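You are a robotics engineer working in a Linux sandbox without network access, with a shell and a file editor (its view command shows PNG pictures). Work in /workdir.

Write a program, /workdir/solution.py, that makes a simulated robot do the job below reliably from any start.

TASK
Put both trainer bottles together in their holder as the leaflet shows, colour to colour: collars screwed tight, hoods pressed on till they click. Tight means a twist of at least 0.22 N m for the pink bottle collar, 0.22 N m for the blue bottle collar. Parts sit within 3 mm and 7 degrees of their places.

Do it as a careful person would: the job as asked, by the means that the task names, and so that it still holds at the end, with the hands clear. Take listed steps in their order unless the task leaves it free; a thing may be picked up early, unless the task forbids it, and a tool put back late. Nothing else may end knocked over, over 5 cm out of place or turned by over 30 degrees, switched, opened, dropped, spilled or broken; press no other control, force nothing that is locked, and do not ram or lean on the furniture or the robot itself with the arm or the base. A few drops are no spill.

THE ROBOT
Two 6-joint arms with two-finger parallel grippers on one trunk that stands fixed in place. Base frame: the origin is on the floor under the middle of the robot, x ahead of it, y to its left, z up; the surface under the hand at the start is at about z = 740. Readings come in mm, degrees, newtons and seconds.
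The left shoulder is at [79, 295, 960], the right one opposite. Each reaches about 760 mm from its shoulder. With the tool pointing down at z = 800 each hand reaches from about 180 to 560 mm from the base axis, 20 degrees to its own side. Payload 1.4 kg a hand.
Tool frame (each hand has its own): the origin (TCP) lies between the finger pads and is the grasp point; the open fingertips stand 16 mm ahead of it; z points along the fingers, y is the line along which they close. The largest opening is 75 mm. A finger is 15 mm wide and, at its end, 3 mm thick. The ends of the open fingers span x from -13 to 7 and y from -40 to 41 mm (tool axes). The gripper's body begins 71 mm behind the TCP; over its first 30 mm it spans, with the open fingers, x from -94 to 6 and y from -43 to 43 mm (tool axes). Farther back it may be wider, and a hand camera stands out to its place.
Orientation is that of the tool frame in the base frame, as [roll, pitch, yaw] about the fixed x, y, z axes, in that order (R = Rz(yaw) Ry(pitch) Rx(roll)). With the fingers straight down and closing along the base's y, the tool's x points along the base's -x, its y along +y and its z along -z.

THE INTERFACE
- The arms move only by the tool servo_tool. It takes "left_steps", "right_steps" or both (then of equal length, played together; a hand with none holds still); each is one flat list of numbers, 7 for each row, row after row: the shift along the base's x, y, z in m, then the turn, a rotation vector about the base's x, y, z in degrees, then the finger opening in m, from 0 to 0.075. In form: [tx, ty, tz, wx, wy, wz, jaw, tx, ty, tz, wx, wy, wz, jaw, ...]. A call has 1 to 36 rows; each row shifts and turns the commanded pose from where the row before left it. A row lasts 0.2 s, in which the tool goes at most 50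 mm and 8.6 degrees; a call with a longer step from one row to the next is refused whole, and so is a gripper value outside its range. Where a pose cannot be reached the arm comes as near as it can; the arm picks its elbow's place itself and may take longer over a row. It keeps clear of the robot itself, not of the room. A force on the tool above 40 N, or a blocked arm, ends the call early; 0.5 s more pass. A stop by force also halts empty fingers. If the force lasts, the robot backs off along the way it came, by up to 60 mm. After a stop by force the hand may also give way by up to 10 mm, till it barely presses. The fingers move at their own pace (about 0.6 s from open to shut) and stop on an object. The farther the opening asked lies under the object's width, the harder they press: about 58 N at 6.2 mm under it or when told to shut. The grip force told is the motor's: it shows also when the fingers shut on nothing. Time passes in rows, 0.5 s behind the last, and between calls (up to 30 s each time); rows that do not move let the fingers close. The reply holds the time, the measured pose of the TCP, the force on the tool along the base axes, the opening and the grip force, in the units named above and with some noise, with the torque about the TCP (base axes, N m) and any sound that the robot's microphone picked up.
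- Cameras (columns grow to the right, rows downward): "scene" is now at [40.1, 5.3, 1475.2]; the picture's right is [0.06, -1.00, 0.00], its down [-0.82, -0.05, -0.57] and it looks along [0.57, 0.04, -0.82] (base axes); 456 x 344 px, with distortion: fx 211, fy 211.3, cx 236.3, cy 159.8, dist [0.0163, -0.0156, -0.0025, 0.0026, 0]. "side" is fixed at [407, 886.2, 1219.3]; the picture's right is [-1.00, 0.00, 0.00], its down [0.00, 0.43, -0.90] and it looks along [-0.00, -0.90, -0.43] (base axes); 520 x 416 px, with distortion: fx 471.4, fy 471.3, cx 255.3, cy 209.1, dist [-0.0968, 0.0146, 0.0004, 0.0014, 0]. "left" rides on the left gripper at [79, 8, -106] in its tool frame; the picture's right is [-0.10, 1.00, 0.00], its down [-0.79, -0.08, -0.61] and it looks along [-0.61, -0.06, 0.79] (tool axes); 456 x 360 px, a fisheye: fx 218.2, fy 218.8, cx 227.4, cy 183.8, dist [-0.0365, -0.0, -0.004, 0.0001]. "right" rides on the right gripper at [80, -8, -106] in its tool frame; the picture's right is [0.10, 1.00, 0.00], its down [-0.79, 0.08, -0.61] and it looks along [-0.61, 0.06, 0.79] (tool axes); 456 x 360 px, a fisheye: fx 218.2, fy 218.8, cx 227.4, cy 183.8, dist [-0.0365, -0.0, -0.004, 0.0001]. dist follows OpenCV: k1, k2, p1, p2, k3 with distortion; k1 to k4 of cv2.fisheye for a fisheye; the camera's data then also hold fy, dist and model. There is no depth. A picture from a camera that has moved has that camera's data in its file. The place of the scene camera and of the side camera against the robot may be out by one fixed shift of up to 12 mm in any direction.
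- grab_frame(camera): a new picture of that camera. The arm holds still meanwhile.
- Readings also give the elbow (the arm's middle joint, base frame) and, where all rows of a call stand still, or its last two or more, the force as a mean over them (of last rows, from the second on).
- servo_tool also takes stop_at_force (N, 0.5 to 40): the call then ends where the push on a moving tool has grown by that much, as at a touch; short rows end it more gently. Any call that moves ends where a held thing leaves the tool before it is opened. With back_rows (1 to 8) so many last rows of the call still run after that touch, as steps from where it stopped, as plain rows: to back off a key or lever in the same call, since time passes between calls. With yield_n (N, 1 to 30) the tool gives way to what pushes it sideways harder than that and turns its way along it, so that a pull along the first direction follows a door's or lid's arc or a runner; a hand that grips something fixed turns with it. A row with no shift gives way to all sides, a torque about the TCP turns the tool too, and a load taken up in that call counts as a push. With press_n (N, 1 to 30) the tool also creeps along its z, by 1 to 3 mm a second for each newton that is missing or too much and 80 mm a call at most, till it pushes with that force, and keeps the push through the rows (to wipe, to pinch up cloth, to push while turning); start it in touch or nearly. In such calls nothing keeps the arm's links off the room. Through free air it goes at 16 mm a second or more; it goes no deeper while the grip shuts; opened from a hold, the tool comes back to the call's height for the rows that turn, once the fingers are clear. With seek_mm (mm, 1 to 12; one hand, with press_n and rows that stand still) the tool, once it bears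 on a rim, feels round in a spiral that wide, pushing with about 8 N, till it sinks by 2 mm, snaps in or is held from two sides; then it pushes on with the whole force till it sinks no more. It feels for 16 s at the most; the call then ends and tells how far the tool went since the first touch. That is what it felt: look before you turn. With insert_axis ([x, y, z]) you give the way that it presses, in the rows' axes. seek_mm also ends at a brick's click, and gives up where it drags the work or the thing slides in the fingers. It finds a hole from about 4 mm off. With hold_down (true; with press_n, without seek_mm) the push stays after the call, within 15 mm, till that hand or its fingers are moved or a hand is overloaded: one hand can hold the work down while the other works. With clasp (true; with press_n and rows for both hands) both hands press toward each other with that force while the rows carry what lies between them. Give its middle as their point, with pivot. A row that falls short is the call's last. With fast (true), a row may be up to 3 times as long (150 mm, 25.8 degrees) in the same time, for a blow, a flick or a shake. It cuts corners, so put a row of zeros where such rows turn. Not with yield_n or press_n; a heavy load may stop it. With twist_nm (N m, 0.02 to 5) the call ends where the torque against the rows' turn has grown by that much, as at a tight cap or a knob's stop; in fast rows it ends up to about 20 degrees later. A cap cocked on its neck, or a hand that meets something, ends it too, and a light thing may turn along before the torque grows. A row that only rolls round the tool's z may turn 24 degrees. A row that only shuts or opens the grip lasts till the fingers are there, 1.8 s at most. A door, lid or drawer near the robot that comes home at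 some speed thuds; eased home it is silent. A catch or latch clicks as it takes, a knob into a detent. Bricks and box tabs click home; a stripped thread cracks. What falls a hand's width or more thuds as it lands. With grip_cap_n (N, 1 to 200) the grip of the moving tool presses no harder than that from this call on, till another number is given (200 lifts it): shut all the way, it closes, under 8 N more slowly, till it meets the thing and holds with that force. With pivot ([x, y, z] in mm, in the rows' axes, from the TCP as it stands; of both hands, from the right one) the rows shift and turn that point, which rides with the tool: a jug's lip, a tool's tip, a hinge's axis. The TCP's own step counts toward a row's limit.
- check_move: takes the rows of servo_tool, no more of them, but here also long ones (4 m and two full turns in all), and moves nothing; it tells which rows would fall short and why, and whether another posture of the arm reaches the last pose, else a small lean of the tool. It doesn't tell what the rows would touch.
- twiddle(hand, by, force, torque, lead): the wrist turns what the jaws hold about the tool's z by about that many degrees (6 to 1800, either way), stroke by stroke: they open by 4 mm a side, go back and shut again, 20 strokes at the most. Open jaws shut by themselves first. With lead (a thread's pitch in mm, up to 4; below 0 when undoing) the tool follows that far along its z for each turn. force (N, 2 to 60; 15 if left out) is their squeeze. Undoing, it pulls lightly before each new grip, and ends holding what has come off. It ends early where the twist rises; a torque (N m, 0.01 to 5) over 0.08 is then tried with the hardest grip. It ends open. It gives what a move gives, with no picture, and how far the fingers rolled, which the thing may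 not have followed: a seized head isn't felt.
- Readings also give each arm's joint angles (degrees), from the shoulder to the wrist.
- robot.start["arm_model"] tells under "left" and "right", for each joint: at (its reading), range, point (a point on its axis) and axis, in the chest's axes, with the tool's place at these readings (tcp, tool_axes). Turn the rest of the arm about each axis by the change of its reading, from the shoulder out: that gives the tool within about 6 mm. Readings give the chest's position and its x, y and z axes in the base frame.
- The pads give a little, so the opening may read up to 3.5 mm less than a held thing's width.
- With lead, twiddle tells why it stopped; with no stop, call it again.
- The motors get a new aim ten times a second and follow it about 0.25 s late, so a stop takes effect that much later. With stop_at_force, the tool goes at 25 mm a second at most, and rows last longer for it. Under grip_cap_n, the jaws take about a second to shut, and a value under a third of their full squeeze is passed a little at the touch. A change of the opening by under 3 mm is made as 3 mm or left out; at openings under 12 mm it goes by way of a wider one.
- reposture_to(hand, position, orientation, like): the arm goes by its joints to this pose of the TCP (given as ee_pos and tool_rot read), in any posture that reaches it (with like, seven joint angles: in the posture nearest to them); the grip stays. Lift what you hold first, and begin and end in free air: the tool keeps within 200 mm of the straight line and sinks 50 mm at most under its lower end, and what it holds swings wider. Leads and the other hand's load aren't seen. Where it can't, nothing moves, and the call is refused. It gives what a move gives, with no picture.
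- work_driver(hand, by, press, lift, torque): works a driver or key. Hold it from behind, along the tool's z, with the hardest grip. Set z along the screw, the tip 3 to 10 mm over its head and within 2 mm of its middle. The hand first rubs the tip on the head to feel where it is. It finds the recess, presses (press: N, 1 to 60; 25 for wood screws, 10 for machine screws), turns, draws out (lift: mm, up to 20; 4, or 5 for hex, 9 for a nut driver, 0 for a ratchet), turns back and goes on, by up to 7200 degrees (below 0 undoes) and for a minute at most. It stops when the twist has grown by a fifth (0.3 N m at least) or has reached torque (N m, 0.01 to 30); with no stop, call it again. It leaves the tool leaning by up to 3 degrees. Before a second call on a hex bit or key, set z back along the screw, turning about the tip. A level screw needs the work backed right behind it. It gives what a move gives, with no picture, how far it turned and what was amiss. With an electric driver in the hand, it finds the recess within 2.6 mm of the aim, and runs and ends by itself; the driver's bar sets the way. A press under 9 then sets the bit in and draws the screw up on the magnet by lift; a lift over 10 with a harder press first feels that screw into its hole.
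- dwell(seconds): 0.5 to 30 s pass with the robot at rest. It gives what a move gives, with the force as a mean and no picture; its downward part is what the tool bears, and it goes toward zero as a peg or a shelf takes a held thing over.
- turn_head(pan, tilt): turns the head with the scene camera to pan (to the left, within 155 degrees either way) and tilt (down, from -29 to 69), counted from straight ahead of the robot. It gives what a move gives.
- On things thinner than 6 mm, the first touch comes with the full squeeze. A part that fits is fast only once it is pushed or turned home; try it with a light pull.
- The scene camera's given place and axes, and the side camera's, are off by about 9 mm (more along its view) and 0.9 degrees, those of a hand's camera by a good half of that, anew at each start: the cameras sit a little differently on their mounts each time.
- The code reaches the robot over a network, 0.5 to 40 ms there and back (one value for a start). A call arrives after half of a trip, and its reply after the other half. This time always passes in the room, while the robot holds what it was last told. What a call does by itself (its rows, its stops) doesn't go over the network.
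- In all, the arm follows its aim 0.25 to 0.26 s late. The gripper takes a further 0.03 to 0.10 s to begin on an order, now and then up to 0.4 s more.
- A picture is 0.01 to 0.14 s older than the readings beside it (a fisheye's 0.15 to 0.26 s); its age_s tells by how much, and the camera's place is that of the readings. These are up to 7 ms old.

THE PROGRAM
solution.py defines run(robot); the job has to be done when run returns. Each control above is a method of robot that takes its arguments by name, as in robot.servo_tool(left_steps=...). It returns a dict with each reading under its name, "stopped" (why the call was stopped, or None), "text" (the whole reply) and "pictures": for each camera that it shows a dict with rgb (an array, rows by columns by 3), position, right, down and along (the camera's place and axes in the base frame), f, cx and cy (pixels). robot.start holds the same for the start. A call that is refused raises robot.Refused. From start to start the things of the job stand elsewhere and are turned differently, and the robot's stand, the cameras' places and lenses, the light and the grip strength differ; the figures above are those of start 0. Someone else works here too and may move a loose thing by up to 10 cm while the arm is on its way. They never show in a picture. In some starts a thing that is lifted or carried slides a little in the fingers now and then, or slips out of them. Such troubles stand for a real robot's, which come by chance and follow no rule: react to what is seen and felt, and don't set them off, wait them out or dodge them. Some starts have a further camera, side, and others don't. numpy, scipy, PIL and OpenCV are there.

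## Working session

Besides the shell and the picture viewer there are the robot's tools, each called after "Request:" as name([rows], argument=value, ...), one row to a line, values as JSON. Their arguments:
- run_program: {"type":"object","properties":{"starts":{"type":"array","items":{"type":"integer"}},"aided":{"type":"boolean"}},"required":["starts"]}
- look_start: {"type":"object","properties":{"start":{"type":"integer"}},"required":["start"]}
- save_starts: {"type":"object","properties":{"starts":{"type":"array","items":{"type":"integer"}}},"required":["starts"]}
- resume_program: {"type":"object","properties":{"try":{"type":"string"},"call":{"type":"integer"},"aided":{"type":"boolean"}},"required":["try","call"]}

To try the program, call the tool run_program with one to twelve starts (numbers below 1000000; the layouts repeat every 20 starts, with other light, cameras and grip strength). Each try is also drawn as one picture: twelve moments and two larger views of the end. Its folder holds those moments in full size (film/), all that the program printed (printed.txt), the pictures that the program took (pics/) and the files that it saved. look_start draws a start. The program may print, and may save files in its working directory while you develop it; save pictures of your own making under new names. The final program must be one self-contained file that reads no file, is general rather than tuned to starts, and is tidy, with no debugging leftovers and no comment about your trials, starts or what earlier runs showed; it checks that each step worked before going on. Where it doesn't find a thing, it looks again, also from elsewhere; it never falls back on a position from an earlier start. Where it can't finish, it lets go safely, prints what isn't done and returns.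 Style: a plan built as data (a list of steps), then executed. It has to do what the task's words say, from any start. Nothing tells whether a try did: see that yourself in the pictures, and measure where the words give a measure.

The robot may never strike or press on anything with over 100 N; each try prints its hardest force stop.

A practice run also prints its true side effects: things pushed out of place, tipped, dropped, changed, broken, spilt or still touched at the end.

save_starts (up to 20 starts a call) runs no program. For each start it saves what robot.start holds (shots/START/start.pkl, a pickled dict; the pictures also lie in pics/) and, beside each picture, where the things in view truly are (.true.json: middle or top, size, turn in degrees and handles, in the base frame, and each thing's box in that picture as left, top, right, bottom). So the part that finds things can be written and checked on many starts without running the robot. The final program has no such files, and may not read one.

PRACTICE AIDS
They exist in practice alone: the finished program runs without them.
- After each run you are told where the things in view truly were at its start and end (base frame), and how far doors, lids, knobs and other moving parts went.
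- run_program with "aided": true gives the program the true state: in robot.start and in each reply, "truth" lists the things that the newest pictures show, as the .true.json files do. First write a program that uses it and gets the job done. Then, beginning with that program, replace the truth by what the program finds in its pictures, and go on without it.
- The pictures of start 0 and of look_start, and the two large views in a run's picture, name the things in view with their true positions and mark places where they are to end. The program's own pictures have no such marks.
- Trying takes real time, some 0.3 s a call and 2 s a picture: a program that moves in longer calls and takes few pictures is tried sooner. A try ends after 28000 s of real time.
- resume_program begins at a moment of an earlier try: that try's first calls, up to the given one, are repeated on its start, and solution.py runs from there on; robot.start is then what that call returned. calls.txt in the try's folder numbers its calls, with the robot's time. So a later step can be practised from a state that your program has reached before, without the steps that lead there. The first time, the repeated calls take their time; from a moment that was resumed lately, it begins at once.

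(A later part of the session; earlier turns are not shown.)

```bash
cd /workdir; cat src/c_shapes.py
```

```text
# ---------------------------------------------------------------- the parts and their outlines

HIDDEN, WHITE, PAINTED, BORDER = -1, 0, 1, 2
MODEL_ERROR = np.r_[np.radians([1., 1., 1.]), .2, .2, .2]
HUE = dict(pink=[.7, -.7, 0], blue=[-.7, 0, .7], green=[-.55, .8, -.25], yellow=[.55, .25, -.8])


class Shape:
    """A turned part: its section as corners (r, z, paint of the next side), and its handles if it has any."""
    CELLS = 4
    HANDLE_RADIUS = 4.9
    step = .9

    def __init__(self, section, handle=None):
        self.corners = np.array([c[:2] for c in section], float)
        self.paint = np.array([c[2] if len(c) > 2 else PAINTED for c in section])
        self.sides = np.roll(self.corners, -1, 0) - self.corners
        self.normals = unit(self.sides[:, ::-1] * [1, -1])
        self.handle = None if handle is None else np.array(handle, float)
        extent = self.corners if handle is None else np.r_[self.corners, self.handle + [5, -5]]
        self.low, self.top, self.width = extent[:, 1].min(), extent[:, 1].max(), extent[:, 0].max()
        self.radius = self.corners[:, 0].max()
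        self.middle = UP * (self.low + self.top) / 2
        self.bound = np.hypot(self.width, (self.top - self.low) / 2) + 1
        painted = self.corners[(self.paint == PAINTED) | (np.roll(self.paint, 1) == PAINTED)]
        self.mark = UP * np.average(painted[:, 1], weights=painted[:, 0])
        self.grid = np.zeros([int(size * self.CELLS) for size in (self.top - self.low + 4, self.width + 2)], np.uint8)
        cv2.fillPoly(self.grid, [self.cell(self.corners)], 2 if (self.paint == WHITE).any() else 1)
        if handle is not None:
            line = cv2.polylines(np.ones_like(self.grid), [self.cell(self.handle)], False, 0)
            self.to_handle = cv2.distanceTransform(line, cv2.DIST_L2, 5) / self.CELLS

    def cell(self, rz_points):
        return np.round((rz_points - [0, self.low - 2]) * self.CELLS).astype(np.int32)

    def solid(self, X):
        """0 outside the part, 1 inside a painted part, 2 inside a white one."""
        row = np.clip(((X[..., 2] - self.low + 2) * self.CELLS + .5).astype(int), 0, len(self.grid) - 1)

        def column(r):
            return np.minimum((r * self.CELLS + .5).astype(int), self.grid.shape[1] - 1)

        inside = self.grid[row, column(np.hypot(X[..., 0], X[..., 1]))]
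        if self.handle is None:
            return inside
        return inside | (np.hypot(self.to_handle[row, column(abs(X[..., 0]))], X[..., 1]) < self.HANDLE_RADIUS)

    def outline(self, eye, step):
        """Edge points as seen from the eye, the normals away from their paint, and their kinds."""
        points, normals, kinds = [], [], []
        away, facing = np.hypot(eye[0], eye[1]) + 1e-9, np.arctan2(eye[1], eye[0])

        def round_axis(r, z, angle):
            return np.c_[r * np.cos(angle + facing), r * np.sin(angle + facing), z + 0 * angle]

        def spread(start, side, spacing):
            count = max(1, int(norm(side) / spacing + .5))
            return start + side * ((np.arange(count) + .5) / count)[:, None]

        def add(X, N, kind):
            points.append(X)
            normals.append(N)
            kinds.extend([kind] * len(X))

        for i, (r, z) in enumerate(self.corners):
            n0, n1, paint0, paint1 = self.normals[i - 1], self.normals[i], self.paint[i - 1], self.paint[i]
            if r > 1 and HIDDEN not in (paint0, paint1):
                angle = np.linspace(0, 2 * np.pi, int(2 * np.pi * r / step) + 3, endpoint=False)
                front0, front1 = (n[0] * (away * np.cos(angle) - r) + n[1] * (eye[2] - z) for n in (n0, n1))
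                if paint0 != paint1:
                    keep, kind = (front0 > 0) & (front1 > 0), BORDER
                    out = self.sides[i] if paint0 else -self.sides[i - 1]
                else:
                    keep, kind, out = (front0 * front1 < 0) & (n0[0] * n1[1] > n0[1] * n1[0]), paint0, n0 + n1
                X = round_axis(r, z, angle[keep])
                N = np.cross(np.cross(UP, X), X - eye)
                add(X, N * np.sign((N * round_axis(*out, angle[keep])).sum(1, keepdims=True)), kind)
            if abs(n1[0]) > .05 and paint1 != HIDDEN and max(r, r + self.sides[i, 0]) > 1:
                c = (r - n1[1] * (eye[2] - z) / n1[0]) / away
                for angle in (np.arccos(c), -np.arccos(c)) if abs(c) < 1 else ():
                    along = spread(self.corners[i], self.sides[i], step)
                    angles = np.full(len(along), angle)
                    add(round_axis(*along.T, angles), round_axis(*n1, angles), paint1)
        for a, b in zip(self.handle, self.handle[1:]) if self.handle is not None else ():
            along = spread(a, b - a, 1.5 * step)
            for flip in (1, -1):
                X = np.c_[flip * along[:, 0], 0 * along[:, 0], along[:, 1]]
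                N = unit(np.cross([flip * (b - a)[0], 0, (b - a)[1]], X - eye))
                add(np.r_[X + N * self.HANDLE_RADIUS, X - N * self.HANDLE_RADIUS], np.r_[N, -N], PAINTED)
        return np.concatenate(points), unit(np.concatenate(normals)), np.array(kinds)


SHAPES = dict(
    well=Shape([(28.1, 8), (32.6, 6.6), (32, 27.6), (28.2, 27.6)]),
    bottle=Shape([(0, 0, WHITE), (25, 0, WHITE), (26.5, 2, WHITE), (26.8, 66.4), (26.8, 78.6, WHITE),
                  (25.8, 88.2, WHITE), (20.2, 94, WHITE), (20.2, 112, WHITE), (17.5, 112, WHITE),
                  (17.5, 90, HIDDEN), (0, 90, HIDDEN)]),
    ring=Shape([(20.5, 0), (26.1, -.3), (26.1, 6.1), (20.3, 6.1)],
               handle=[(29, 2), (41.5, 1), (46, -3), (52, -16), (50, -37), (41, -54)]),
    straw=Shape([(0, 0, HIDDEN), (3.7, 0, HIDDEN), (3.7, 44, HIDDEN), (3.7, 46), (3.7, 80.6), (16.3, 80.6),
                 (16.3, 85.6), (20.2, 85.6), (20.2, 87.7), (7.3, 87.7), (7.3, 98), (0, 98, HIDDEN)]),
    teat=Shape([(0, 0), (20, 0), (20, 2.7), (16.5, 2.7), (16.5, 10), (14.5, 17), (9.8, 22), (5.6, 28),
                (5.6, 39), (0, 39)]),
    collar=Shape([(21.3, 0), (25.5, 0), (25.9, 18.7), (23.2, 18.7), (23.3, 24.8), (16.3, 24.8), (16.3, 20),
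                  (21.3, 20)]),
    hood=Shape([(0, 0), (25.8, 0), (25.3, 18), (23.8, 28), (21.8, 35), (16, 40.5), (8, 43), (0, 44)]),
)
SOFT = dict(teat=11.2)
DISC = Shape([(0, -3), (20, -3), (20, .5), (0, .5)])


class Squeezed:
    """A soft shape, narrowed to a share of its width along a direction."""

    def __init__(self, shape, direction, share):
        self.shape, self.squeeze = shape, np.eye(3) - (1 - share) * np.outer(direction, direction)
        self.relax = np.linalg.inv(self.squeeze)

    def __getattr__(self, name):
        return getattr(self.shape, name)

    def solid(self, X):
        return self.shape.solid(X @ self.relax)

    def outline(self, eye, step):
        X, N, kind = self.shape.outline(eye @ self.relax, step)
        return X @ self.squeeze, unit(N @ self.relax), kind


class Gripper:
    """A gripper as something that hides edges."""
    middle, bound, step = np.array([-25., 0., -35.]), 110., 1.5

    def __init__(self, jaw):
        self.jaw = jaw

    def solid(self, X):
        x, y, z = X[..., 0], abs(X[..., 1]) - self.jaw / 2, X[..., 2]
        finger = (z < FINGER_TIP + 1.5) & (y > 0) & (y < np.interp(z, *FINGER_THICKNESS) + 1.5)
        palm = (z < -56) & (abs(X[..., 1]) < 70)
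        return 3 * ((finger | palm) & (x < FINGER_FRONT + 1.5) & (x > np.interp(z, *FINGER_BACK) - 1.5))


class Part:
    """A part of the job. Its place is in the base frame, or in the tool frame of the arm that holds it."""

    def __init__(self, kind, colour, place=None):
        self.kind, self.colour, self.place = kind, colour, place
        self.paint = dict(straw="green", teat="yellow").get(kind, colour)
        self.arm = None
        self.fitted = False

    def __str__(self):
        return f"{self.colour} {self.kind}"

    @property
    def shape(self):
        if self.arm and self.kind in SOFT:
            return Squeezed(SHAPES[self.kind], self.place.R[1], np.clip((self.arm.jaw + .6) / SOFT[self.kind], .5, 1))
        return SHAPES[self.kind]

    @property
    def pose(self):
        return self.arm.tool() @ self.place if self.arm else self.place


def tint(pixels, paint):
    """How strongly pixels have a paint's colour: under 0.5 not, over 1 surely. Shade and glare both dull it."""
    r, g, b = pixels[..., 0], pixels[..., 1], pixels[..., 2]
    vivid = np.interp(r + g + b, [0, 280, 450, 765], [.2, 1, 1, .45]).astype(np.float32)
    if paint == "pink":
        return np.minimum((r - g - .8 * np.maximum(g - b, 0)) / vivid / 38, 2 - (g - b) / vivid / 12)
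    if paint == "blue":
        return (b - r) / vivid / 33
    if paint == "green":
        return (g - np.maximum(r, b)) / vivid / 28
    return np.min([(np.minimum(r, g) - b) / vivid / 36, (r - g) / vivid / 8 + .5, (r - 40) / 35], 0)


def first_hit(shape, pose, eye, rays):
    """How far the rays run till they meet the shape, and what they meet there."""
    start, rays = pose.local(eye), rays @ pose.R
    closest = rays @ (shape.middle - start)
    near = norm(start + rays * closest[:, None] - shape.middle) < shape.bound
    distance, what = np.full(len(rays), np.inf), np.zeros(len(rays), int)
    if near.any():
        t = (closest[near, None] + np.arange(-shape.bound, shape.bound, shape.step)).astype(np.float32)
        met = shape.solid(start.astype(np.float32) + rays[near, None].astype(np.float32) * t[..., None]) * (t > 0)
        first = np.arange(len(t)), (met > 0).argmax(1)
        what[near], distance[near] = met[first], np.where(met[first] > 0, t[first], np.inf)
    return distance, what


def enough(outline):
    return (outline[2] != WHITE).sum() >= 15


class View:
    """A shot with its camera's pose and the things that stand in its way, as (shape, pose, paint)."""

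    def __init__(self, shot, camera, blockers):
        self.image, self.lens = shot.rgb * shot.arm.white_balance, shot.arm.lens
        self.camera, self.blockers, self.tints = camera, blockers, {}

    def project(self, X):
        return self.lens.project(self.camera.local(X))

    def painted(self, paint):
        if paint not in self.tints:
            self.tints[paint] = np.clip(2 * tint(self.image, paint) - .7, 0, 1) * self.lens.lit
        return self.tints[paint]

    def on_level(self, pixel, height):
        """Where a pixel's ray comes down to a height."""
        ray = self.camera.R @ self.lens.rays(pixel)
        return self.camera.p + ray * (height - self.camera.p[2]) / min(ray[2], -.05)

    def visible(self, part, pose, blockers):
        """The points of the part's outline that show, in its own frame, with their normals and kinds."""
        eye = self.camera.p
        distance = norm(pose.apply(part.shape.middle) - eye)
        X, N, kind = part.shape.outline(pose.local(eye), max(1.5, distance / 110))
        beside = pose.apply(X + N * max(.8, distance / 200))
        shows = sample(self.lens.lit.view(np.uint8), self.project(beside)[None], cv2.INTER_NEAREST)[0] > 0
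        for shape, place, paint in [(part.shape, pose, part.paint)] + blockers:
            k = np.nonzero(shows)[0]
            reach, what = first_hit(shape, place, eye, unit(beside[k] - eye))
            slack = 8 * (kind[k] == BORDER) * (place is pose)
            merges = (what == 1) & (paint == part.paint) & (kind[k] == PAINTED) | (what == 2) & (kind[k] == WHITE)
            shows[k[merges | (reach < norm(beside[k] - eye) - slack)]] = False
        return X[shows], N[shows], kind[shows]

    def trace(self, pose, outline):
        """The outline's pixels, their normals, and how the pixels move along these with a shift of the points."""
        X, N = pose.apply(outline[0]), outline[1] @ pose.R.T
        U = self.project(X)
        G = np.stack([self.project(X + .1 * e) - U for e in np.eye(3)], -1) * 10
        n = unit(np.einsum("nij,nj->ni", G, np.cross(N, X - self.camera.p))[:, ::-1] * [1, -1])
        n *= np.sign(np.einsum("ni,nij,nj->n", n, G, N))[:, None]
        return U, n, np.einsum("ni,nij->nj", n, G)

    def edges(self, paint, U, n, kind, reach):
        """Pixels from the outline to the picture's edges along the normals, and how sure each one is."""
        t = np.arange(-reach - 3, reach + 3.01, .5)
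        line, aside = U[:, None] + n[:, None] * t[:, None], n[:, None, ::-1] * [.7, -.7]
        I = np.maximum(sum(sample(self.image, line + s * aside, cv2.INTER_CUBIC) for s in (1, -1)) / 2, 0)
        light = 100 * (I / 150) ** 1.5
        change = (light[:, 7:-5] - light[:, 5:-7] + .5 * (light[:, 8:-4] - light[:, 4:-8])) / 2
        white, c = (kind == WHITE)[:, None], tint(I, paint)
        strength = np.where(white, norm(change), .35 * norm(change) + 2 * np.maximum(-change @ HUE[paint], 0))
        inner, outer = np.max([c[:, 4:-8], c[:, 2:-10], c[:, :-12]], 0), np.minimum(c[:, 9:-3], c[:, 11:-1])
        sure = np.clip(2.5 * (inner - outer) - .5, 0, 1) * np.clip(3 * inner - 1, 0, 1) * np.clip(2 - 2 * outer, 0, 1)
        sure = np.where(white, .3 * (I[:, 3:-9].min(2) > .8 * I[:, 3:-9].max(2)) * (inner < .5), sure)
        sure[:, 1:-1] *= (strength[:, 1:-1] >= strength[:, 2:]) & (strength[:, 1:-1] >= strength[:, :-2])
        k, fraction = peaks(np.sqrt(strength) * sure / (1 + (t[6:-6] / reach / 1.3) ** 2), strength)
        best = np.arange(len(k)), k
        return t[6:-6][k] + .5 * fraction, sure[best] * np.clip((strength[best] - 3) / 12, 0, 1)

    def measure(self, part, pose, outline, reach):
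        """The share of the outline that the picture bears out, and normal equations for the part's turn and shift.

        They allow for an outline that is drawn a little too wide, and for the error of the part's model.
        """
        X, _, kind = outline
        U, n, G = self.trace(pose, outline)
        off, sure = self.edges(part.paint, U, n, kind, reach)
        support = np.mean((np.minimum(1.5 * sure, 1) * (abs(off) < .6 * reach))[kind != WHITE])
        w = sure / (off ** 2 + (.3 * reach) ** 2) / 2 * np.clip((support - .25) / .2, 0, 1)
        J = np.c_[np.cross(X @ pose.R.T, G), G, kind != WHITE]
        H, g = (J.T * w) @ J, J.T @ (w * off)
        widening = H[:6, 6] / (H[6, 6] + 1 / .3 ** 2)
        H, g = H[:6, :6] - np.outer(widening, H[6, :6]), g[:6] - widening * g[6]
        keep = np.eye(6) - H @ np.linalg.inv(H + np.diag(MODEL_ERROR ** -2.))
        return support, keep @ H, keep @ g

    def match(self, part, pose, radius):
        """Slides the part on its level to where its paint fits the picture best, within so many pixels."""
        outline = self.visible(part, pose, [])
        if not enough(outline):
            return 0., pose
        U, n, _ = (v[outline[2] != WHITE] for v in self.trace(pose, outline))
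        grid = np.arange(-radius, radius + .1, max(1., radius / 14))
        moves = np.stack(np.meshgrid(grid, grid), -1).reshape(-1, 1, 2)
        inner, outer = (sample(self.painted(part.paint), U + moves + d * n) for d in (-1.3, 2.2))
        scores = (inner * (1 - outer)).mean(1)
        mark = pose.apply(part.shape.mark)
        found = self.on_level(self.project(mark) + moves[scores.argmax(), 0], mark[2])
        return scores.max(), pose.moved((found - mark) * [1, 1, 0])

    def patches(self, paint, known):
        """Middles and radii (pixels) of the patches of a paint that none of the known parts accounts for."""
        mask = (self.painted(paint) > .6).astype(np.uint8)
        for part in known:
            if part.paint == paint:
                X, N, kind = part.shape.outline(part.pose.local(self.camera.p), 5.)
                pixels = self.project(part.pose.apply((X + 3 * N)[kind != WHITE])).astype(np.int32)
                if len(pixels):
                    cv2.fillConvexPoly(mask, cv2.convexHull(pixels), 0)
        _, _, boxes, middles = cv2.connectedComponentsWithStats(mask)
        return [(middle, max(box[2:4]) / 2) for box, middle in zip(boxes[1:], middles[1:]) if box[4] > 40]
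```

```bash
cd /workdir; cat src/d_world.py
```

```text
# ---------------------------------------------------------------- what is where

KINDS = ("well", "bottle", "ring", "straw", "teat", "collar", "hood")
COLOURS = ("pink", "blue")
TRAY, PLATE, NECK = 4., 8., 112.
POSTS = dict(ring=(25., 60.), straw=(7., 46.))
POSTS_ON_TRAY, TRAY_HALF, TRAY_RIM = np.array([[45., 55., 0.], [88., -25., 0.]]), np.array([118., 108.]), 12.
REST_HEIGHT = dict(well=0., bottle=TRAY / 2, ring=TRAY + 59.5, straw=TRAY, teat=TRAY, collar=TRAY, hood=TRAY)
WORKSPACE = np.array([[180., -580.], [760., 580.]])
SIGHT = 480.
SURE, SEEN = .6, .45


def spread(tilt, yaw, across, height):
    """Standard deviations of a part's place, from degrees and mm."""
    return np.r_[np.radians([tilt, tilt, yaw]), across, across, height]


class World:
    """A Kalman filter over the arms' errors and the parts' places, fed with the outlines in the pictures."""

    def __init__(self, start):
        self.arms = {hand: Arm(hand, start) for hand in SIDE}
        self.parts = {(colour, kind): Part(kind, colour) for colour in COLOURS for kind in KINDS}
        self.slot, size = {}, 0
        for thing in [*self.arms.values(), *self.parts.values()]:
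            width = Arm.SIZE if isinstance(thing, Arm) else 6
            self.slot[thing], size = slice(size, size + width), size + width
        self.cov = np.diag(np.r_[Arm.SPREAD, Arm.SPREAD, np.ones(6 * len(self.parts))] ** 2)
        self.last_seen = {arm: arm.q for arm in self.arms.values()}
        self.stands, self.trays, self.back = {}, {}, WORKSPACE[1, 0]

    def known(self):
        return [part for part in self.parts.values() if part.place is not None]

    def stack(self, colour):
        """The parts that have been fitted in a well, from the bottom up."""
        return [self.parts[colour, kind] for kind in KINDS if self.parts[colour, kind].fitted]

    def note_fixtures(self):
        """Rings and straws stand on posts, which tell where their trays are; the leaflet leans behind them all."""
        for colour in COLOURS:
            loose = [p for p in self.known() if p.colour == colour and not p.arm and not p.fitted and p.pose.lean < 15]
            posted = [p for p in loose if p.kind in POSTS and abs(p.pose.p[2] - TABLE - REST_HEIGHT[p.kind]) < 8]
            self.stands.update({p: (*p.pose.p[:2], POSTS[p.kind][0], TABLE + TRAY + POSTS[p.kind][1]) for p in posted})
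            small = [p.pose.p for p in loose if p.kind in ("teat", "collar", "hood")]
            if len(posted) == 2 and small:
                ring, straw = (np.r_[p.pose.p[:2], TABLE + TRAY] for p in posted)
                trays = []
                for a, b in (POSTS_ON_TRAY, POSTS_ON_TRAY * [-1, 1, 1]):
                    R = rz(azimuth(straw - ring) - azimuth(b - a))
                    trays.append(Pose(R, ring - R @ a))
                self.trays[colour] = min(trays, key=lambda tray: norm(tray.p - np.mean(small, 0)))
        if self.stands:
            self.back = max(stand[0] for stand in self.stands.values()) + 70

    def sort_by_colour(self, kind):
        """Of two parts that look alike, each goes with the bottle whose other parts are nearer."""
        pair = [self.parts[colour, kind] for colour in COLOURS]
        others = [[p.pose.p for p in self.known() if p.paint == colour and p.kind != "well"] for colour in COLOURS]
        if all(part.place is not None for part in pair) and all(others):
            if (pair[0].pose.p - pair[1].pose.p) @ (np.mean(others[0], 0) - np.mean(others[1], 0)) < 0:
                for colour, part in zip(COLOURS, pair[::-1]):
                    part.colour, self.parts[colour, kind] = colour, part

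    def seat(self, part):
        """The pose of a part when it is home."""
        R = rz(azimuth(self.parts["blue", "well"].pose.p - self.parts["pink", "well"].pose.p))
        if part.kind == "bottle":
            return Pose(R, self.parts[part.colour, "well"].pose.p + UP * PLATE)
        mouth = self.parts[part.colour, "bottle"].pose.apply(UP * NECK)
        return Pose(R, mouth + UP * (HANDLING[part.kind].seat - NECK))

    def calibrate(self, shots):
        size = 2 * Arm.SIZE
        self.cov[:size, :size] = 2 * calibrate(list(self.arms.values()), shots)

    def put(self, part, place, deviations, arm=None):
        """Gives a part a new place, forgetting what was known of the old one."""
        own = self.slot[part]
        part.place, part.arm = place, arm
        self.cov[own, :] = self.cov[:, own] = 0
        self.cov[own, own] = np.diag(deviations ** 2)

    def loosen(self, parts, deviations):
        """Allows for the parts having moved together by about so much."""
        for a, b in itertools.product(parts, repeat=2):
            self.cov[self.slot[a], self.slot[b]] += np.diag(deviations ** 2)

    def unsettle(self, slide=.8):
        """Allows for the holder having slid on the table by about so many mm, and the bottles in their wells."""
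        halves = [[self.parts[colour, "well"]] + [p for p in self.stack(colour) if not p.arm] for colour in COLOURS]
        self.loosen(halves[0] + halves[1], spread(0, 0, slide, 0))
        for half in halves:
            self.loosen(half, spread(0, 0, slide / 2, 0))
            self.loosen(half[1:], spread(0, 0, .6, .1))

    def forget_rest(self, arm, q):
        """The rest of an arm's error fades as its posture changes."""
        keep = .97 * np.exp(-np.degrees(norm(q - self.last_seen[arm])) / 25)
        own = slice(self.slot[arm].start + Arm.REST.start, self.slot[arm].stop)
        self.last_seen[arm] = q
        arm.x[Arm.REST] *= keep
        self.cov[own, :] *= keep
        self.cov[:, own] *= keep
        self.cov[own, own] += (1 - keep ** 2) * np.diag(Arm.SPREAD[Arm.REST] ** 2)

    def view(self, shot):
        grippers = [(Gripper(shot.jaw), shot.arm.tool(shot.q), None)]
        if shot.q is shot.arm.q:
            other = self.arms[OTHER[shot.arm.hand]]
            grippers.append((Gripper(other.jaw), other.tool(), None))
        return View(shot, shot.arm.camera(shot.q), grippers)

    def blockers(self, view, part, pose):
        disc = [(DISC, Pose(np.eye(3), np.r_[pose.p[:2], TABLE + REST_HEIGHT["ring"]]), None)]
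        return (view.blockers + [(p.shape, p.pose, p.paint) for p in self.known() if p is not part]
                + disc * (part.kind == "ring" and not part.arm and not part.fitted))

    def relative(self, part, pose, shot, camera_twists):
        """How the part turns and shifts against the camera with each number of the state."""
        J, A = np.zeros((6, len(self.cov))), about(pose.p)
        J[:, self.slot[shot.arm]] -= A @ camera_twists
        J[:, self.slot[part]] = np.eye(6)
        if part.arm:
            J[:, self.slot[part.arm]] += A @ part.arm.twists()[0]
            J[:, self.slot[part]] = np.kron(np.eye(2), part.arm.tool().R)
        return J

    def advance(self, step):
        for arm in self.arms.values():
            arm.x += step[self.slot[arm]]
        for part in self.known():
            part.place = part.place.nudged(step[self.slot[part]])

    def observe(self, shot, parts=None):
        """Corrects arms and parts by a picture; tells for each part in view what share of its outline is there."""
        for arm in self.arms.values():
            self.forget_rest(arm, shot.q if arm is shot.arm else arm.q)
        view, twists, outlines, reaches, support = self.view(shot), shot.arm.twists(shot.q)[1], {}, {}, {}
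        for part in self.known() if parts is None else parts:
            pose = part.pose
            distance = norm(pose.p - view.camera.p)
            if distance < SIGHT:
                J = self.relative(part, pose, shot, twists)[3:]
                doubt = np.sqrt(np.trace(J @ self.cov @ J.T)) * view.lens.f[0] / distance
                reaches[part] = np.clip(2 * doubt, 3, 12), np.clip(1.8 * view.lens.f[0] / distance, 2, 4)
        prior, moved = np.linalg.inv(self.cov), np.zeros(len(self.cov))
        H = prior
        for turn, share in enumerate((1, .7, .45, .3, .2, 0, 0)):
            view.camera, H, g = shot.arm.camera(shot.q), prior.copy(), -prior @ moved
            for part, (first_reach, last_reach) in reaches.items():
                pose = part.pose
                if turn == 0 or turn == 3 and first_reach > 4:
                    outlines[part] = view.visible(part, pose, self.blockers(view, part, pose))
                if enough(outlines[part]):
                    reach = round(max(last_reach, first_reach * share))
                    support[part], local, pull = view.measure(part, pose, outlines[part], reach)
                    J = self.relative(part, pose, shot, twists)
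                    H += J.T @ local @ J
                    g += J.T @ pull
            step = np.linalg.solve(H, g)
            self.advance(step)
            moved += step
        self.cov = np.linalg.inv(H)
        self.cov = (self.cov + self.cov.T) / 2
        return support

    def fit(self, views, part, pose, deviations):
        """Fits a guess to the nearest views that show it; returns the share of its outline found, and the pose."""
        outlines = {}
        for view in sorted(views, key=lambda v: norm(v.camera.p - pose.p)):
            if len(outlines) < 5 and norm(view.camera.p - pose.p) < SIGHT:
                outline = view.visible(part, pose, self.blockers(view, part, pose))
                if enough(outline):
                    outlines[view] = outline
        prior, moved, shares = np.diag(deviations ** -2.), np.zeros(6), [0.]
        for reach in (9, 7, 5, 3, 2, 2) if outlines else ():
            shares, Hs, gs = zip(*(view.measure(part, pose, outline, reach) for view, outline in outlines.items()))
            step = np.linalg.solve(prior + sum(Hs), sum(gs) - prior @ moved)
            pose, moved = pose.nudged(step), moved + step
        counts = [(outline[2] != WHITE).sum() for outline in outlines.values()] or [0]
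        return np.dot(shares, counts) / (sum(counts) + 12), pose

    def refit(self, shots, part, guesses, deviations, least):
        """Gives a part the pose that fits best of those near the guesses, if so much of its outline is there."""
        views = [self.view(shot) for shot in shots]
        share, pose = max((self.fit(views, part, guess, deviations) for guess in guesses), key=lambda fit: fit[0])
        if share > least:
            self.put(part, part.arm.tool().inverse() @ pose if part.arm else pose, deviations / 3, part.arm)
        return share > least

    def guesses(self, view, middle, radius, parts, poses_of):
        """The parts' best places before the leaflet for a patch of their paint, the likeliest first."""
        found, far = [], np.minimum(WORKSPACE[1], [self.back + 125, np.inf])
        for part in {p.kind: p for p in parts[::-1]}.values():
            matches = [(0., None)]
            for pose in poses_of(part):
                mark = pose.apply(part.shape.mark)
                spot = view.on_level(middle, mark[2])
                distance = norm(spot - view.camera.p)
                inside = (spot[:2] > WORKSPACE[0]).all() and (spot[:2] < far).all()
                if inside and distance < SIGHT and 10 < radius * distance / view.lens.f[0] < 110:
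                    matches.append(view.match(part, pose.moved(spot - mark), radius))
            score, pose = max(matches, key=lambda m: m[0])
            if score > .3:
                found.append((score, part, view.match(part, pose, 4)[1]))
        return sorted(found, key=lambda f: -f[0])[:3]

    def find(self, shots, parts, poses_of, doubt):
        """Looks for parts in the shots and gives those found their places; doubt is the cameras' error in mm."""
        views, options = [self.view(shot) for shot in shots], []
        for part in parts:
            part.place = part.arm = None

        def accept(least):
            for share, like, pose, rest in sorted(options, key=lambda option: -option[0]):
                wanted = [p for p in parts if p.place is None and (p.kind, p.paint) == (like.kind, like.paint)]
                middle = pose.apply(like.shape.mark)
                vacant = all(norm(p.pose.apply(p.shape.mark) - middle) > 25 for p in self.known())
                if wanted and vacant and share > least:
                    deviations = spread(1, 8, 8, 2 if like.kind == "bottle" else .7)
                    self.put(wanted[0], Pose(pose.R, np.r_[pose.p[:2], rest]), deviations)

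        for view, paint in itertools.product(views, HUE):
            for middle, radius in view.patches(paint, self.known()):
                missing = [p for p in parts if p.place is None and p.paint == paint]
                for _, part, pose in self.guesses(view, middle, radius, missing, poses_of):
                    share, fitted = self.fit(views, part, pose, spread(1.5, 15, 15, doubt))
                    options.append((share - (fitted.p - pose.p)[2] ** 2 / (8 * doubt) ** 2, part, fitted, pose.p[2]))
                accept(.72)
        accept(SEEN)

    def missing(self, shots, parts, least):
        """Those of the parts that the shots should show and don't, neither at their places nor just beside them."""
        seen = [self.observe(shot) for shot in shots]
        return [p for p in parts if p.place is None
                or max((s[p] for s in seen if p in s), default=1) < least
                and not self.refit(shots, p, [p.pose], spread(8, 10, 4, 3), SURE)]

    def recheck(self, shots):
        """Finds the parts that are no longer where they were; what stands in the holder goes with it."""
        loose = [p for p in self.parts.values() if not p.arm and not p.fitted]
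        for part in loose:
            self.loosen([part], spread(1, 4, 4, .5))
        self.find(shots, self.missing(shots, loose, SURE), standing, 4)
        if any(self.parts[colour, "well"].place is None for colour in COLOURS):
            return
        for colour in COLOURS:
            for part in self.stack(colour):
                seat = self.seat(part).p
                self.put(part, Pose(part.pose.R, np.r_[seat[:2], part.pose.p[2]]), spread(1, 10, 2, 1))
        tops = [p for colour in COLOURS for p in self.stack(colour)[-1:] if p.kind not in ("ring", "collar")]
        gone = self.missing(shots, tops, SEEN)
        for part in gone:
            part.fitted = False
        self.find(shots, gone, standing, 4)
        self.note_fixtures()


def standing(part):
    """The poses of a part as it is laid out."""
    yaws = np.arange(0, 180, 22.5) if part.kind == "ring" else [0]
    return [Pose(rz(np.radians(yaw)), UP * (TABLE + REST_HEIGHT[part.kind])) for yaw in yaws]
```

```bash
cd /workdir; cat src/f_rig.py
```

```text
# ---------------------------------------------------------------- moving and looking

SURVEY = [(330, 330, 960, 0, 5), (300, 430, 955, -35, 25), (440, 400, 950, -75, 5),
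          (420, 230, 955, -45, 35), (400, 135, 950, -10, 15), (330, 190, 960, 45, 20)]
SEARCH_SHIFTS = [(10., 0., 10.), (70., 20., 15.), (-30., 50., 10.)]
ROW_SHIFT, ROW_TURN, ROW_ELBOW, CALL_ROWS = 45., np.radians(8.), np.radians(4.), 36
MOST_LAG = np.repeat([np.radians(2.5), 5.], 3)


def between(a, b, count):
    """So many poses in even steps from a to b, without a."""
    gap = a.gap(b)
    return [a.nudged(gap * (k + 1) / count) for k in range(count)]


class Rig:
    """The robot with what it knows: sends rows to the arms and feeds their pictures to the world."""

    def __init__(self, robot):
        self.robot, self.world = robot, World(robot.start)
        self.arms = self.world.arms
        self.aim = {hand: read_pose(robot.start, hand) for hand in SIDE}
        self.jaw = dict.fromkeys(SIDE, OPEN)
        self.reading, self.way_out, self.taken_from, self.heard = {}, {}, {}, ""
        self.tried = {part: [] for part in self.world.parts.values()}
        self.shifts = itertools.cycle(np.array(SEARCH_SHIFTS))
        self.note(robot.start)

    def note(self, reply):
        self.reading = {**self.reading, **reply}
        self.heard += str(reply.get("heard") or "")
        for hand, arm in self.arms.items():
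            arm.q, arm.jaw = read_joints(self.reading, hand), self.reading[hand + "_gripper_width"]
            exact = inverse(hand, read_pose(self.reading, hand))
            if exact is not None and abs(exact - arm.q).max() < .003:
                arm.q = exact

    def send(self, paths, rest=1, **options):
        """Plays each hand's poses (as the motors read them), then rests some rows; tells why it stopped, if it did."""
        lines = {hand: [self.aim[hand]] for hand in paths}
        for hand, line in lines.items():
            for pose in paths[hand]:
                gap = line[-1].gap(pose)
                line += between(line[-1], pose, int(max(norm(gap[3:]) / ROW_SHIFT, norm(gap[:3]) / ROW_TURN)) + 1)
        count = max(len(line) for line in lines.values()) - 1 + rest
        for first in range(0, count, CALL_ROWS):
            last = min(count, first + CALL_ROWS)
            stretches = {hand: (line + line[-1:] * count)[first:last + 1] for hand, line in lines.items()}
            reply = self.robot.servo_tool(**{hand + "_steps": self.rows(hand, stretches[hand]) for hand in paths},
                                          **options)
            self.note(reply)
            for hand, stretch in stretches.items():
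                self.aim[hand] = read_pose(reply, hand) if reply["stopped"] else stretch[-1]
            if reply["stopped"]:
                return reply["stopped"]
            if "out of reach" in reply["text"] and [hand for hand in paths if self.astray(hand, reply["text"])]:
                return "out of reach"
        return None

    def rows(self, hand, poses):
        steps = [a.gap(b) for a, b in zip(poses, poses[1:])]
        return np.round([[*step[3:] / 1000, *np.degrees(step[:3]), self.jaw[hand] / 1000] for step in steps],
                        7).ravel().tolist()

    def astray(self, hand, text=""):
        """Tells whether a free hand is farther from its aim than it can lag; if so, the aim is taken from the hand.

        Where the text says that only its turn fell short, the robot has given up that turn and kept the position.
        """
        here, aim = read_pose(self.reading, hand), self.aim[hand]
        if f"{hand} hand out of reach" in text and "short by 0.0 mm" in text and norm(here.p - aim.p) < 25:
            self.aim[hand] = Pose(here.R, aim.p)
            return False
        lost = here.apart(aim) > 11 and not (text and self.reading[hand + "_contact_force"][2] > 8)
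        if lost:
            self.aim[hand] = here
        return lost

    def sweep(self, hand, way):
        """Poses for the rows along a way of postures, gentle at both ends."""
        fine = np.concatenate([np.linspace(a, b, 16, endpoint=False) for a, b in zip(way, way[1:])] + [way[-1:]])
        poses = [forward(hand, q)[0] for q in fine]
        gaps = np.array([a.gap(b) for a, b in zip(poses, poses[1:])])
        effort = np.max([norm(gaps[:, 3:]) / 40, norm(gaps[:, :3]) / np.radians(7.3),
                         abs(np.diff(fine, axis=0)).max(1) / np.radians(7)], 0)
        along = np.r_[0, np.cumsum(effort + 1e-9)]
        shares = np.r_[.45, np.ones(int(along[-1])), .6, .25].cumsum()
        marks = shares / shares[-1] * along[-1]
        return [forward(hand, np.array([np.interp(m, along, joint) for joint in fine.T]))[0] for m in marks]

    def postures(self, hand, pose):
        q = self.arms[hand].joints_for(pose)
        if joint_room(q) < -4:
            raise Stuck(f"out of the {hand} arm's reach")
        return q

    def withdraw(self, hand):
        """Takes a hand that is close to its work back the way it came."""
        if hand in self.way_out:
            self.glide(hand, self.way_out.pop(hand), pace=15)

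    def travel(self, hand, goal):
        """Takes the arm to a posture, or near it, by a free way; if need be it first clears the other arm away."""
        self.withdraw(hand)
        arm, other = self.arms[hand], OTHER[hand]
        if arm.tool().apart(arm.tool(goal)) < 15:
            return
        jaw = max(arm.jaw, self.jaw[hand])
        try:
            space = Space(self.world, hand, jaw)
            if space.clearance(goal) < min(5, Space(self.world, hand, jaw, others=[]).clearance(goal)):
                raise Stuck("the other arm is in the way")
            way = space.route(goal)
        except Stuck:
            self.withdraw(other)
            self.follow(other, Space(self.world, other, OPEN).route(rest_posture(other)))
            way = Space(self.world, hand, jaw).route(goal)
        self.follow(hand, way)

    def follow(self, hand, way):
        stopped = self.send({hand: self.sweep(hand, way)})
        self.astray(hand)
        if stopped or norm(read_pose(self.reading, hand).p - forward(hand, way[-1])[0].p) > 25:
            raise Stuck(f"the {hand} arm did not get through: {stopped}")

    def lag(self, hand):
        """By how much the command has to lie beyond the tool, as far as that will last."""
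        return .85 * np.clip(read_pose(self.reading, hand).gap(self.aim[hand]), -MOST_LAG, MOST_LAG)

    def glide(self, hand, *goals, pace=20., **options):
        """Moves the tool straight through true poses, pace mm a row, allowing for the arm's present lag."""
        line, lag, q = [self.aim[hand]], self.lag(hand), self.arms[hand].q
        for goal in goals:
            q, last = self.postures(hand, goal), q
            target = forward(hand, q)[0].nudged(lag)
            rows = max(norm(target.p - line[-1].p) / pace, abs(q[2] - last[2]) / ROW_ELBOW)
            line += between(line[-1], target, int(rows) + 1)
        return self.send({hand: line[1:]}, **options)

    def sink(self, hand, goal):
        """Lowers the tool to a pose in short stages, till it is there or has twice been held up."""
        arm, stalls = self.arms[hand], 0
        while stalls < 2 and (above := arm.tool().p[2] - goal.p[2]) > 1.5:
            stage = [goal.moved(UP * height) for height in (above, max(above - 9, 0))]
            self.glide(hand, *stage, pace=3, stop_at_force=6)
            stalls += arm.tool().p[2] - goal.p[2] > above - 2.5

    def bear(self, hand, stretches, push, **options):
        """Moves a hand that grips its work through stretches of true poses, one a row, and pushes down (N, at most).

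        After each stretch it corrects the push by what it feels, and yields why it was stopped, if it was.
        """
        arm, lag, more = self.arms[hand], self.lag(hand), 0.
        for stretch in stretches:
            commands = [arm.pushing(self.postures(hand, pose), push, more) for pose in stretch]
            yield self.send({hand: [forward(hand, q)[0].nudged(lag) for q in commands]}, **options)
            more = np.clip(more + .6 * (push - self.reading[hand + "_contact_force"][2]), -5, EXTRA_PUSH)

    def relax(self, hand):
        """Takes the strain out of an arm, so that it doesn't spring when the fingers open."""
        for _ in range(3):
            here = read_pose(self.reading, hand)
            strain = here.apart(self.aim[hand])
            self.send({hand: between(self.aim[hand], here, 2)})
            if strain < 25:
                break

    def fingers(self, hand, jaw, force=None):
        self.jaw[hand] = jaw
        for _ in range(4):
            if not self.send({hand: []}, rest=3, **({"grip_cap_n": force} if force else {})):
                break

    def pinch(self, hand, width):
        """Closes the fingers lightly on something soft and thin, and waits till they have found that opening."""
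        self.fingers(hand, width + 5, 200)
        for _ in range(6):
            self.fingers(hand, width - 3)
            if 3 < self.reading[hand + "_grip_force"] < 14:
                break

    def shoot(self, hand):
        arm = self.arms[hand]
        return Shot(arm, self.robot.grab_frame(camera=hand)["pictures"][hand]["rgb"], arm.q, arm.jaw)

    def look(self, hand):
        return self.world.observe(self.shoot(hand))

    def tour(self, shift):
        """Pictures of the table from several sides, each hand over its own half."""
        shots = []
        for x, y, z, yaw, tilt in SURVEY:
            goals = {}
            for hand, side in SIDE.items():
                loaded = bool(load_balls(self.world, self.arms[hand]))
                place = (np.array([x, y, z + 100 * loaded]) + shift) * [1, side, 1]
                goal = inverse(hand, Pose(pointing(side * yaw, tilt), place))
                goals[hand] = goal if joint_room(goal) > 0 else self.arms[hand].q
            for hand in goals if self.world.known() and not shots else ():
                self.travel(hand, goals[hand])
            self.send({hand: self.sweep(hand, [self.arms[hand].q, goal]) for hand, goal in goals.items()})
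            shots += [self.shoot(hand) for hand in SIDE]
        return shots

    def survey(self):
        """Looks the table over, calibrates the arms and finds the parts."""
        world, shots = self.world, self.tour(np.zeros(3))
        world.calibrate(shots)
        world.find(shots, list(world.parts.values()), standing, 8)
        for shot in shots:
            world.observe(shot)
        for kind in ("straw", "teat"):
            world.sort_by_colour(kind)
        world.note_fixtures()

    def search(self):
        """Looks the table over again, each time from other places."""
        self.world.recheck(self.tour(next(self.shifts)))
```

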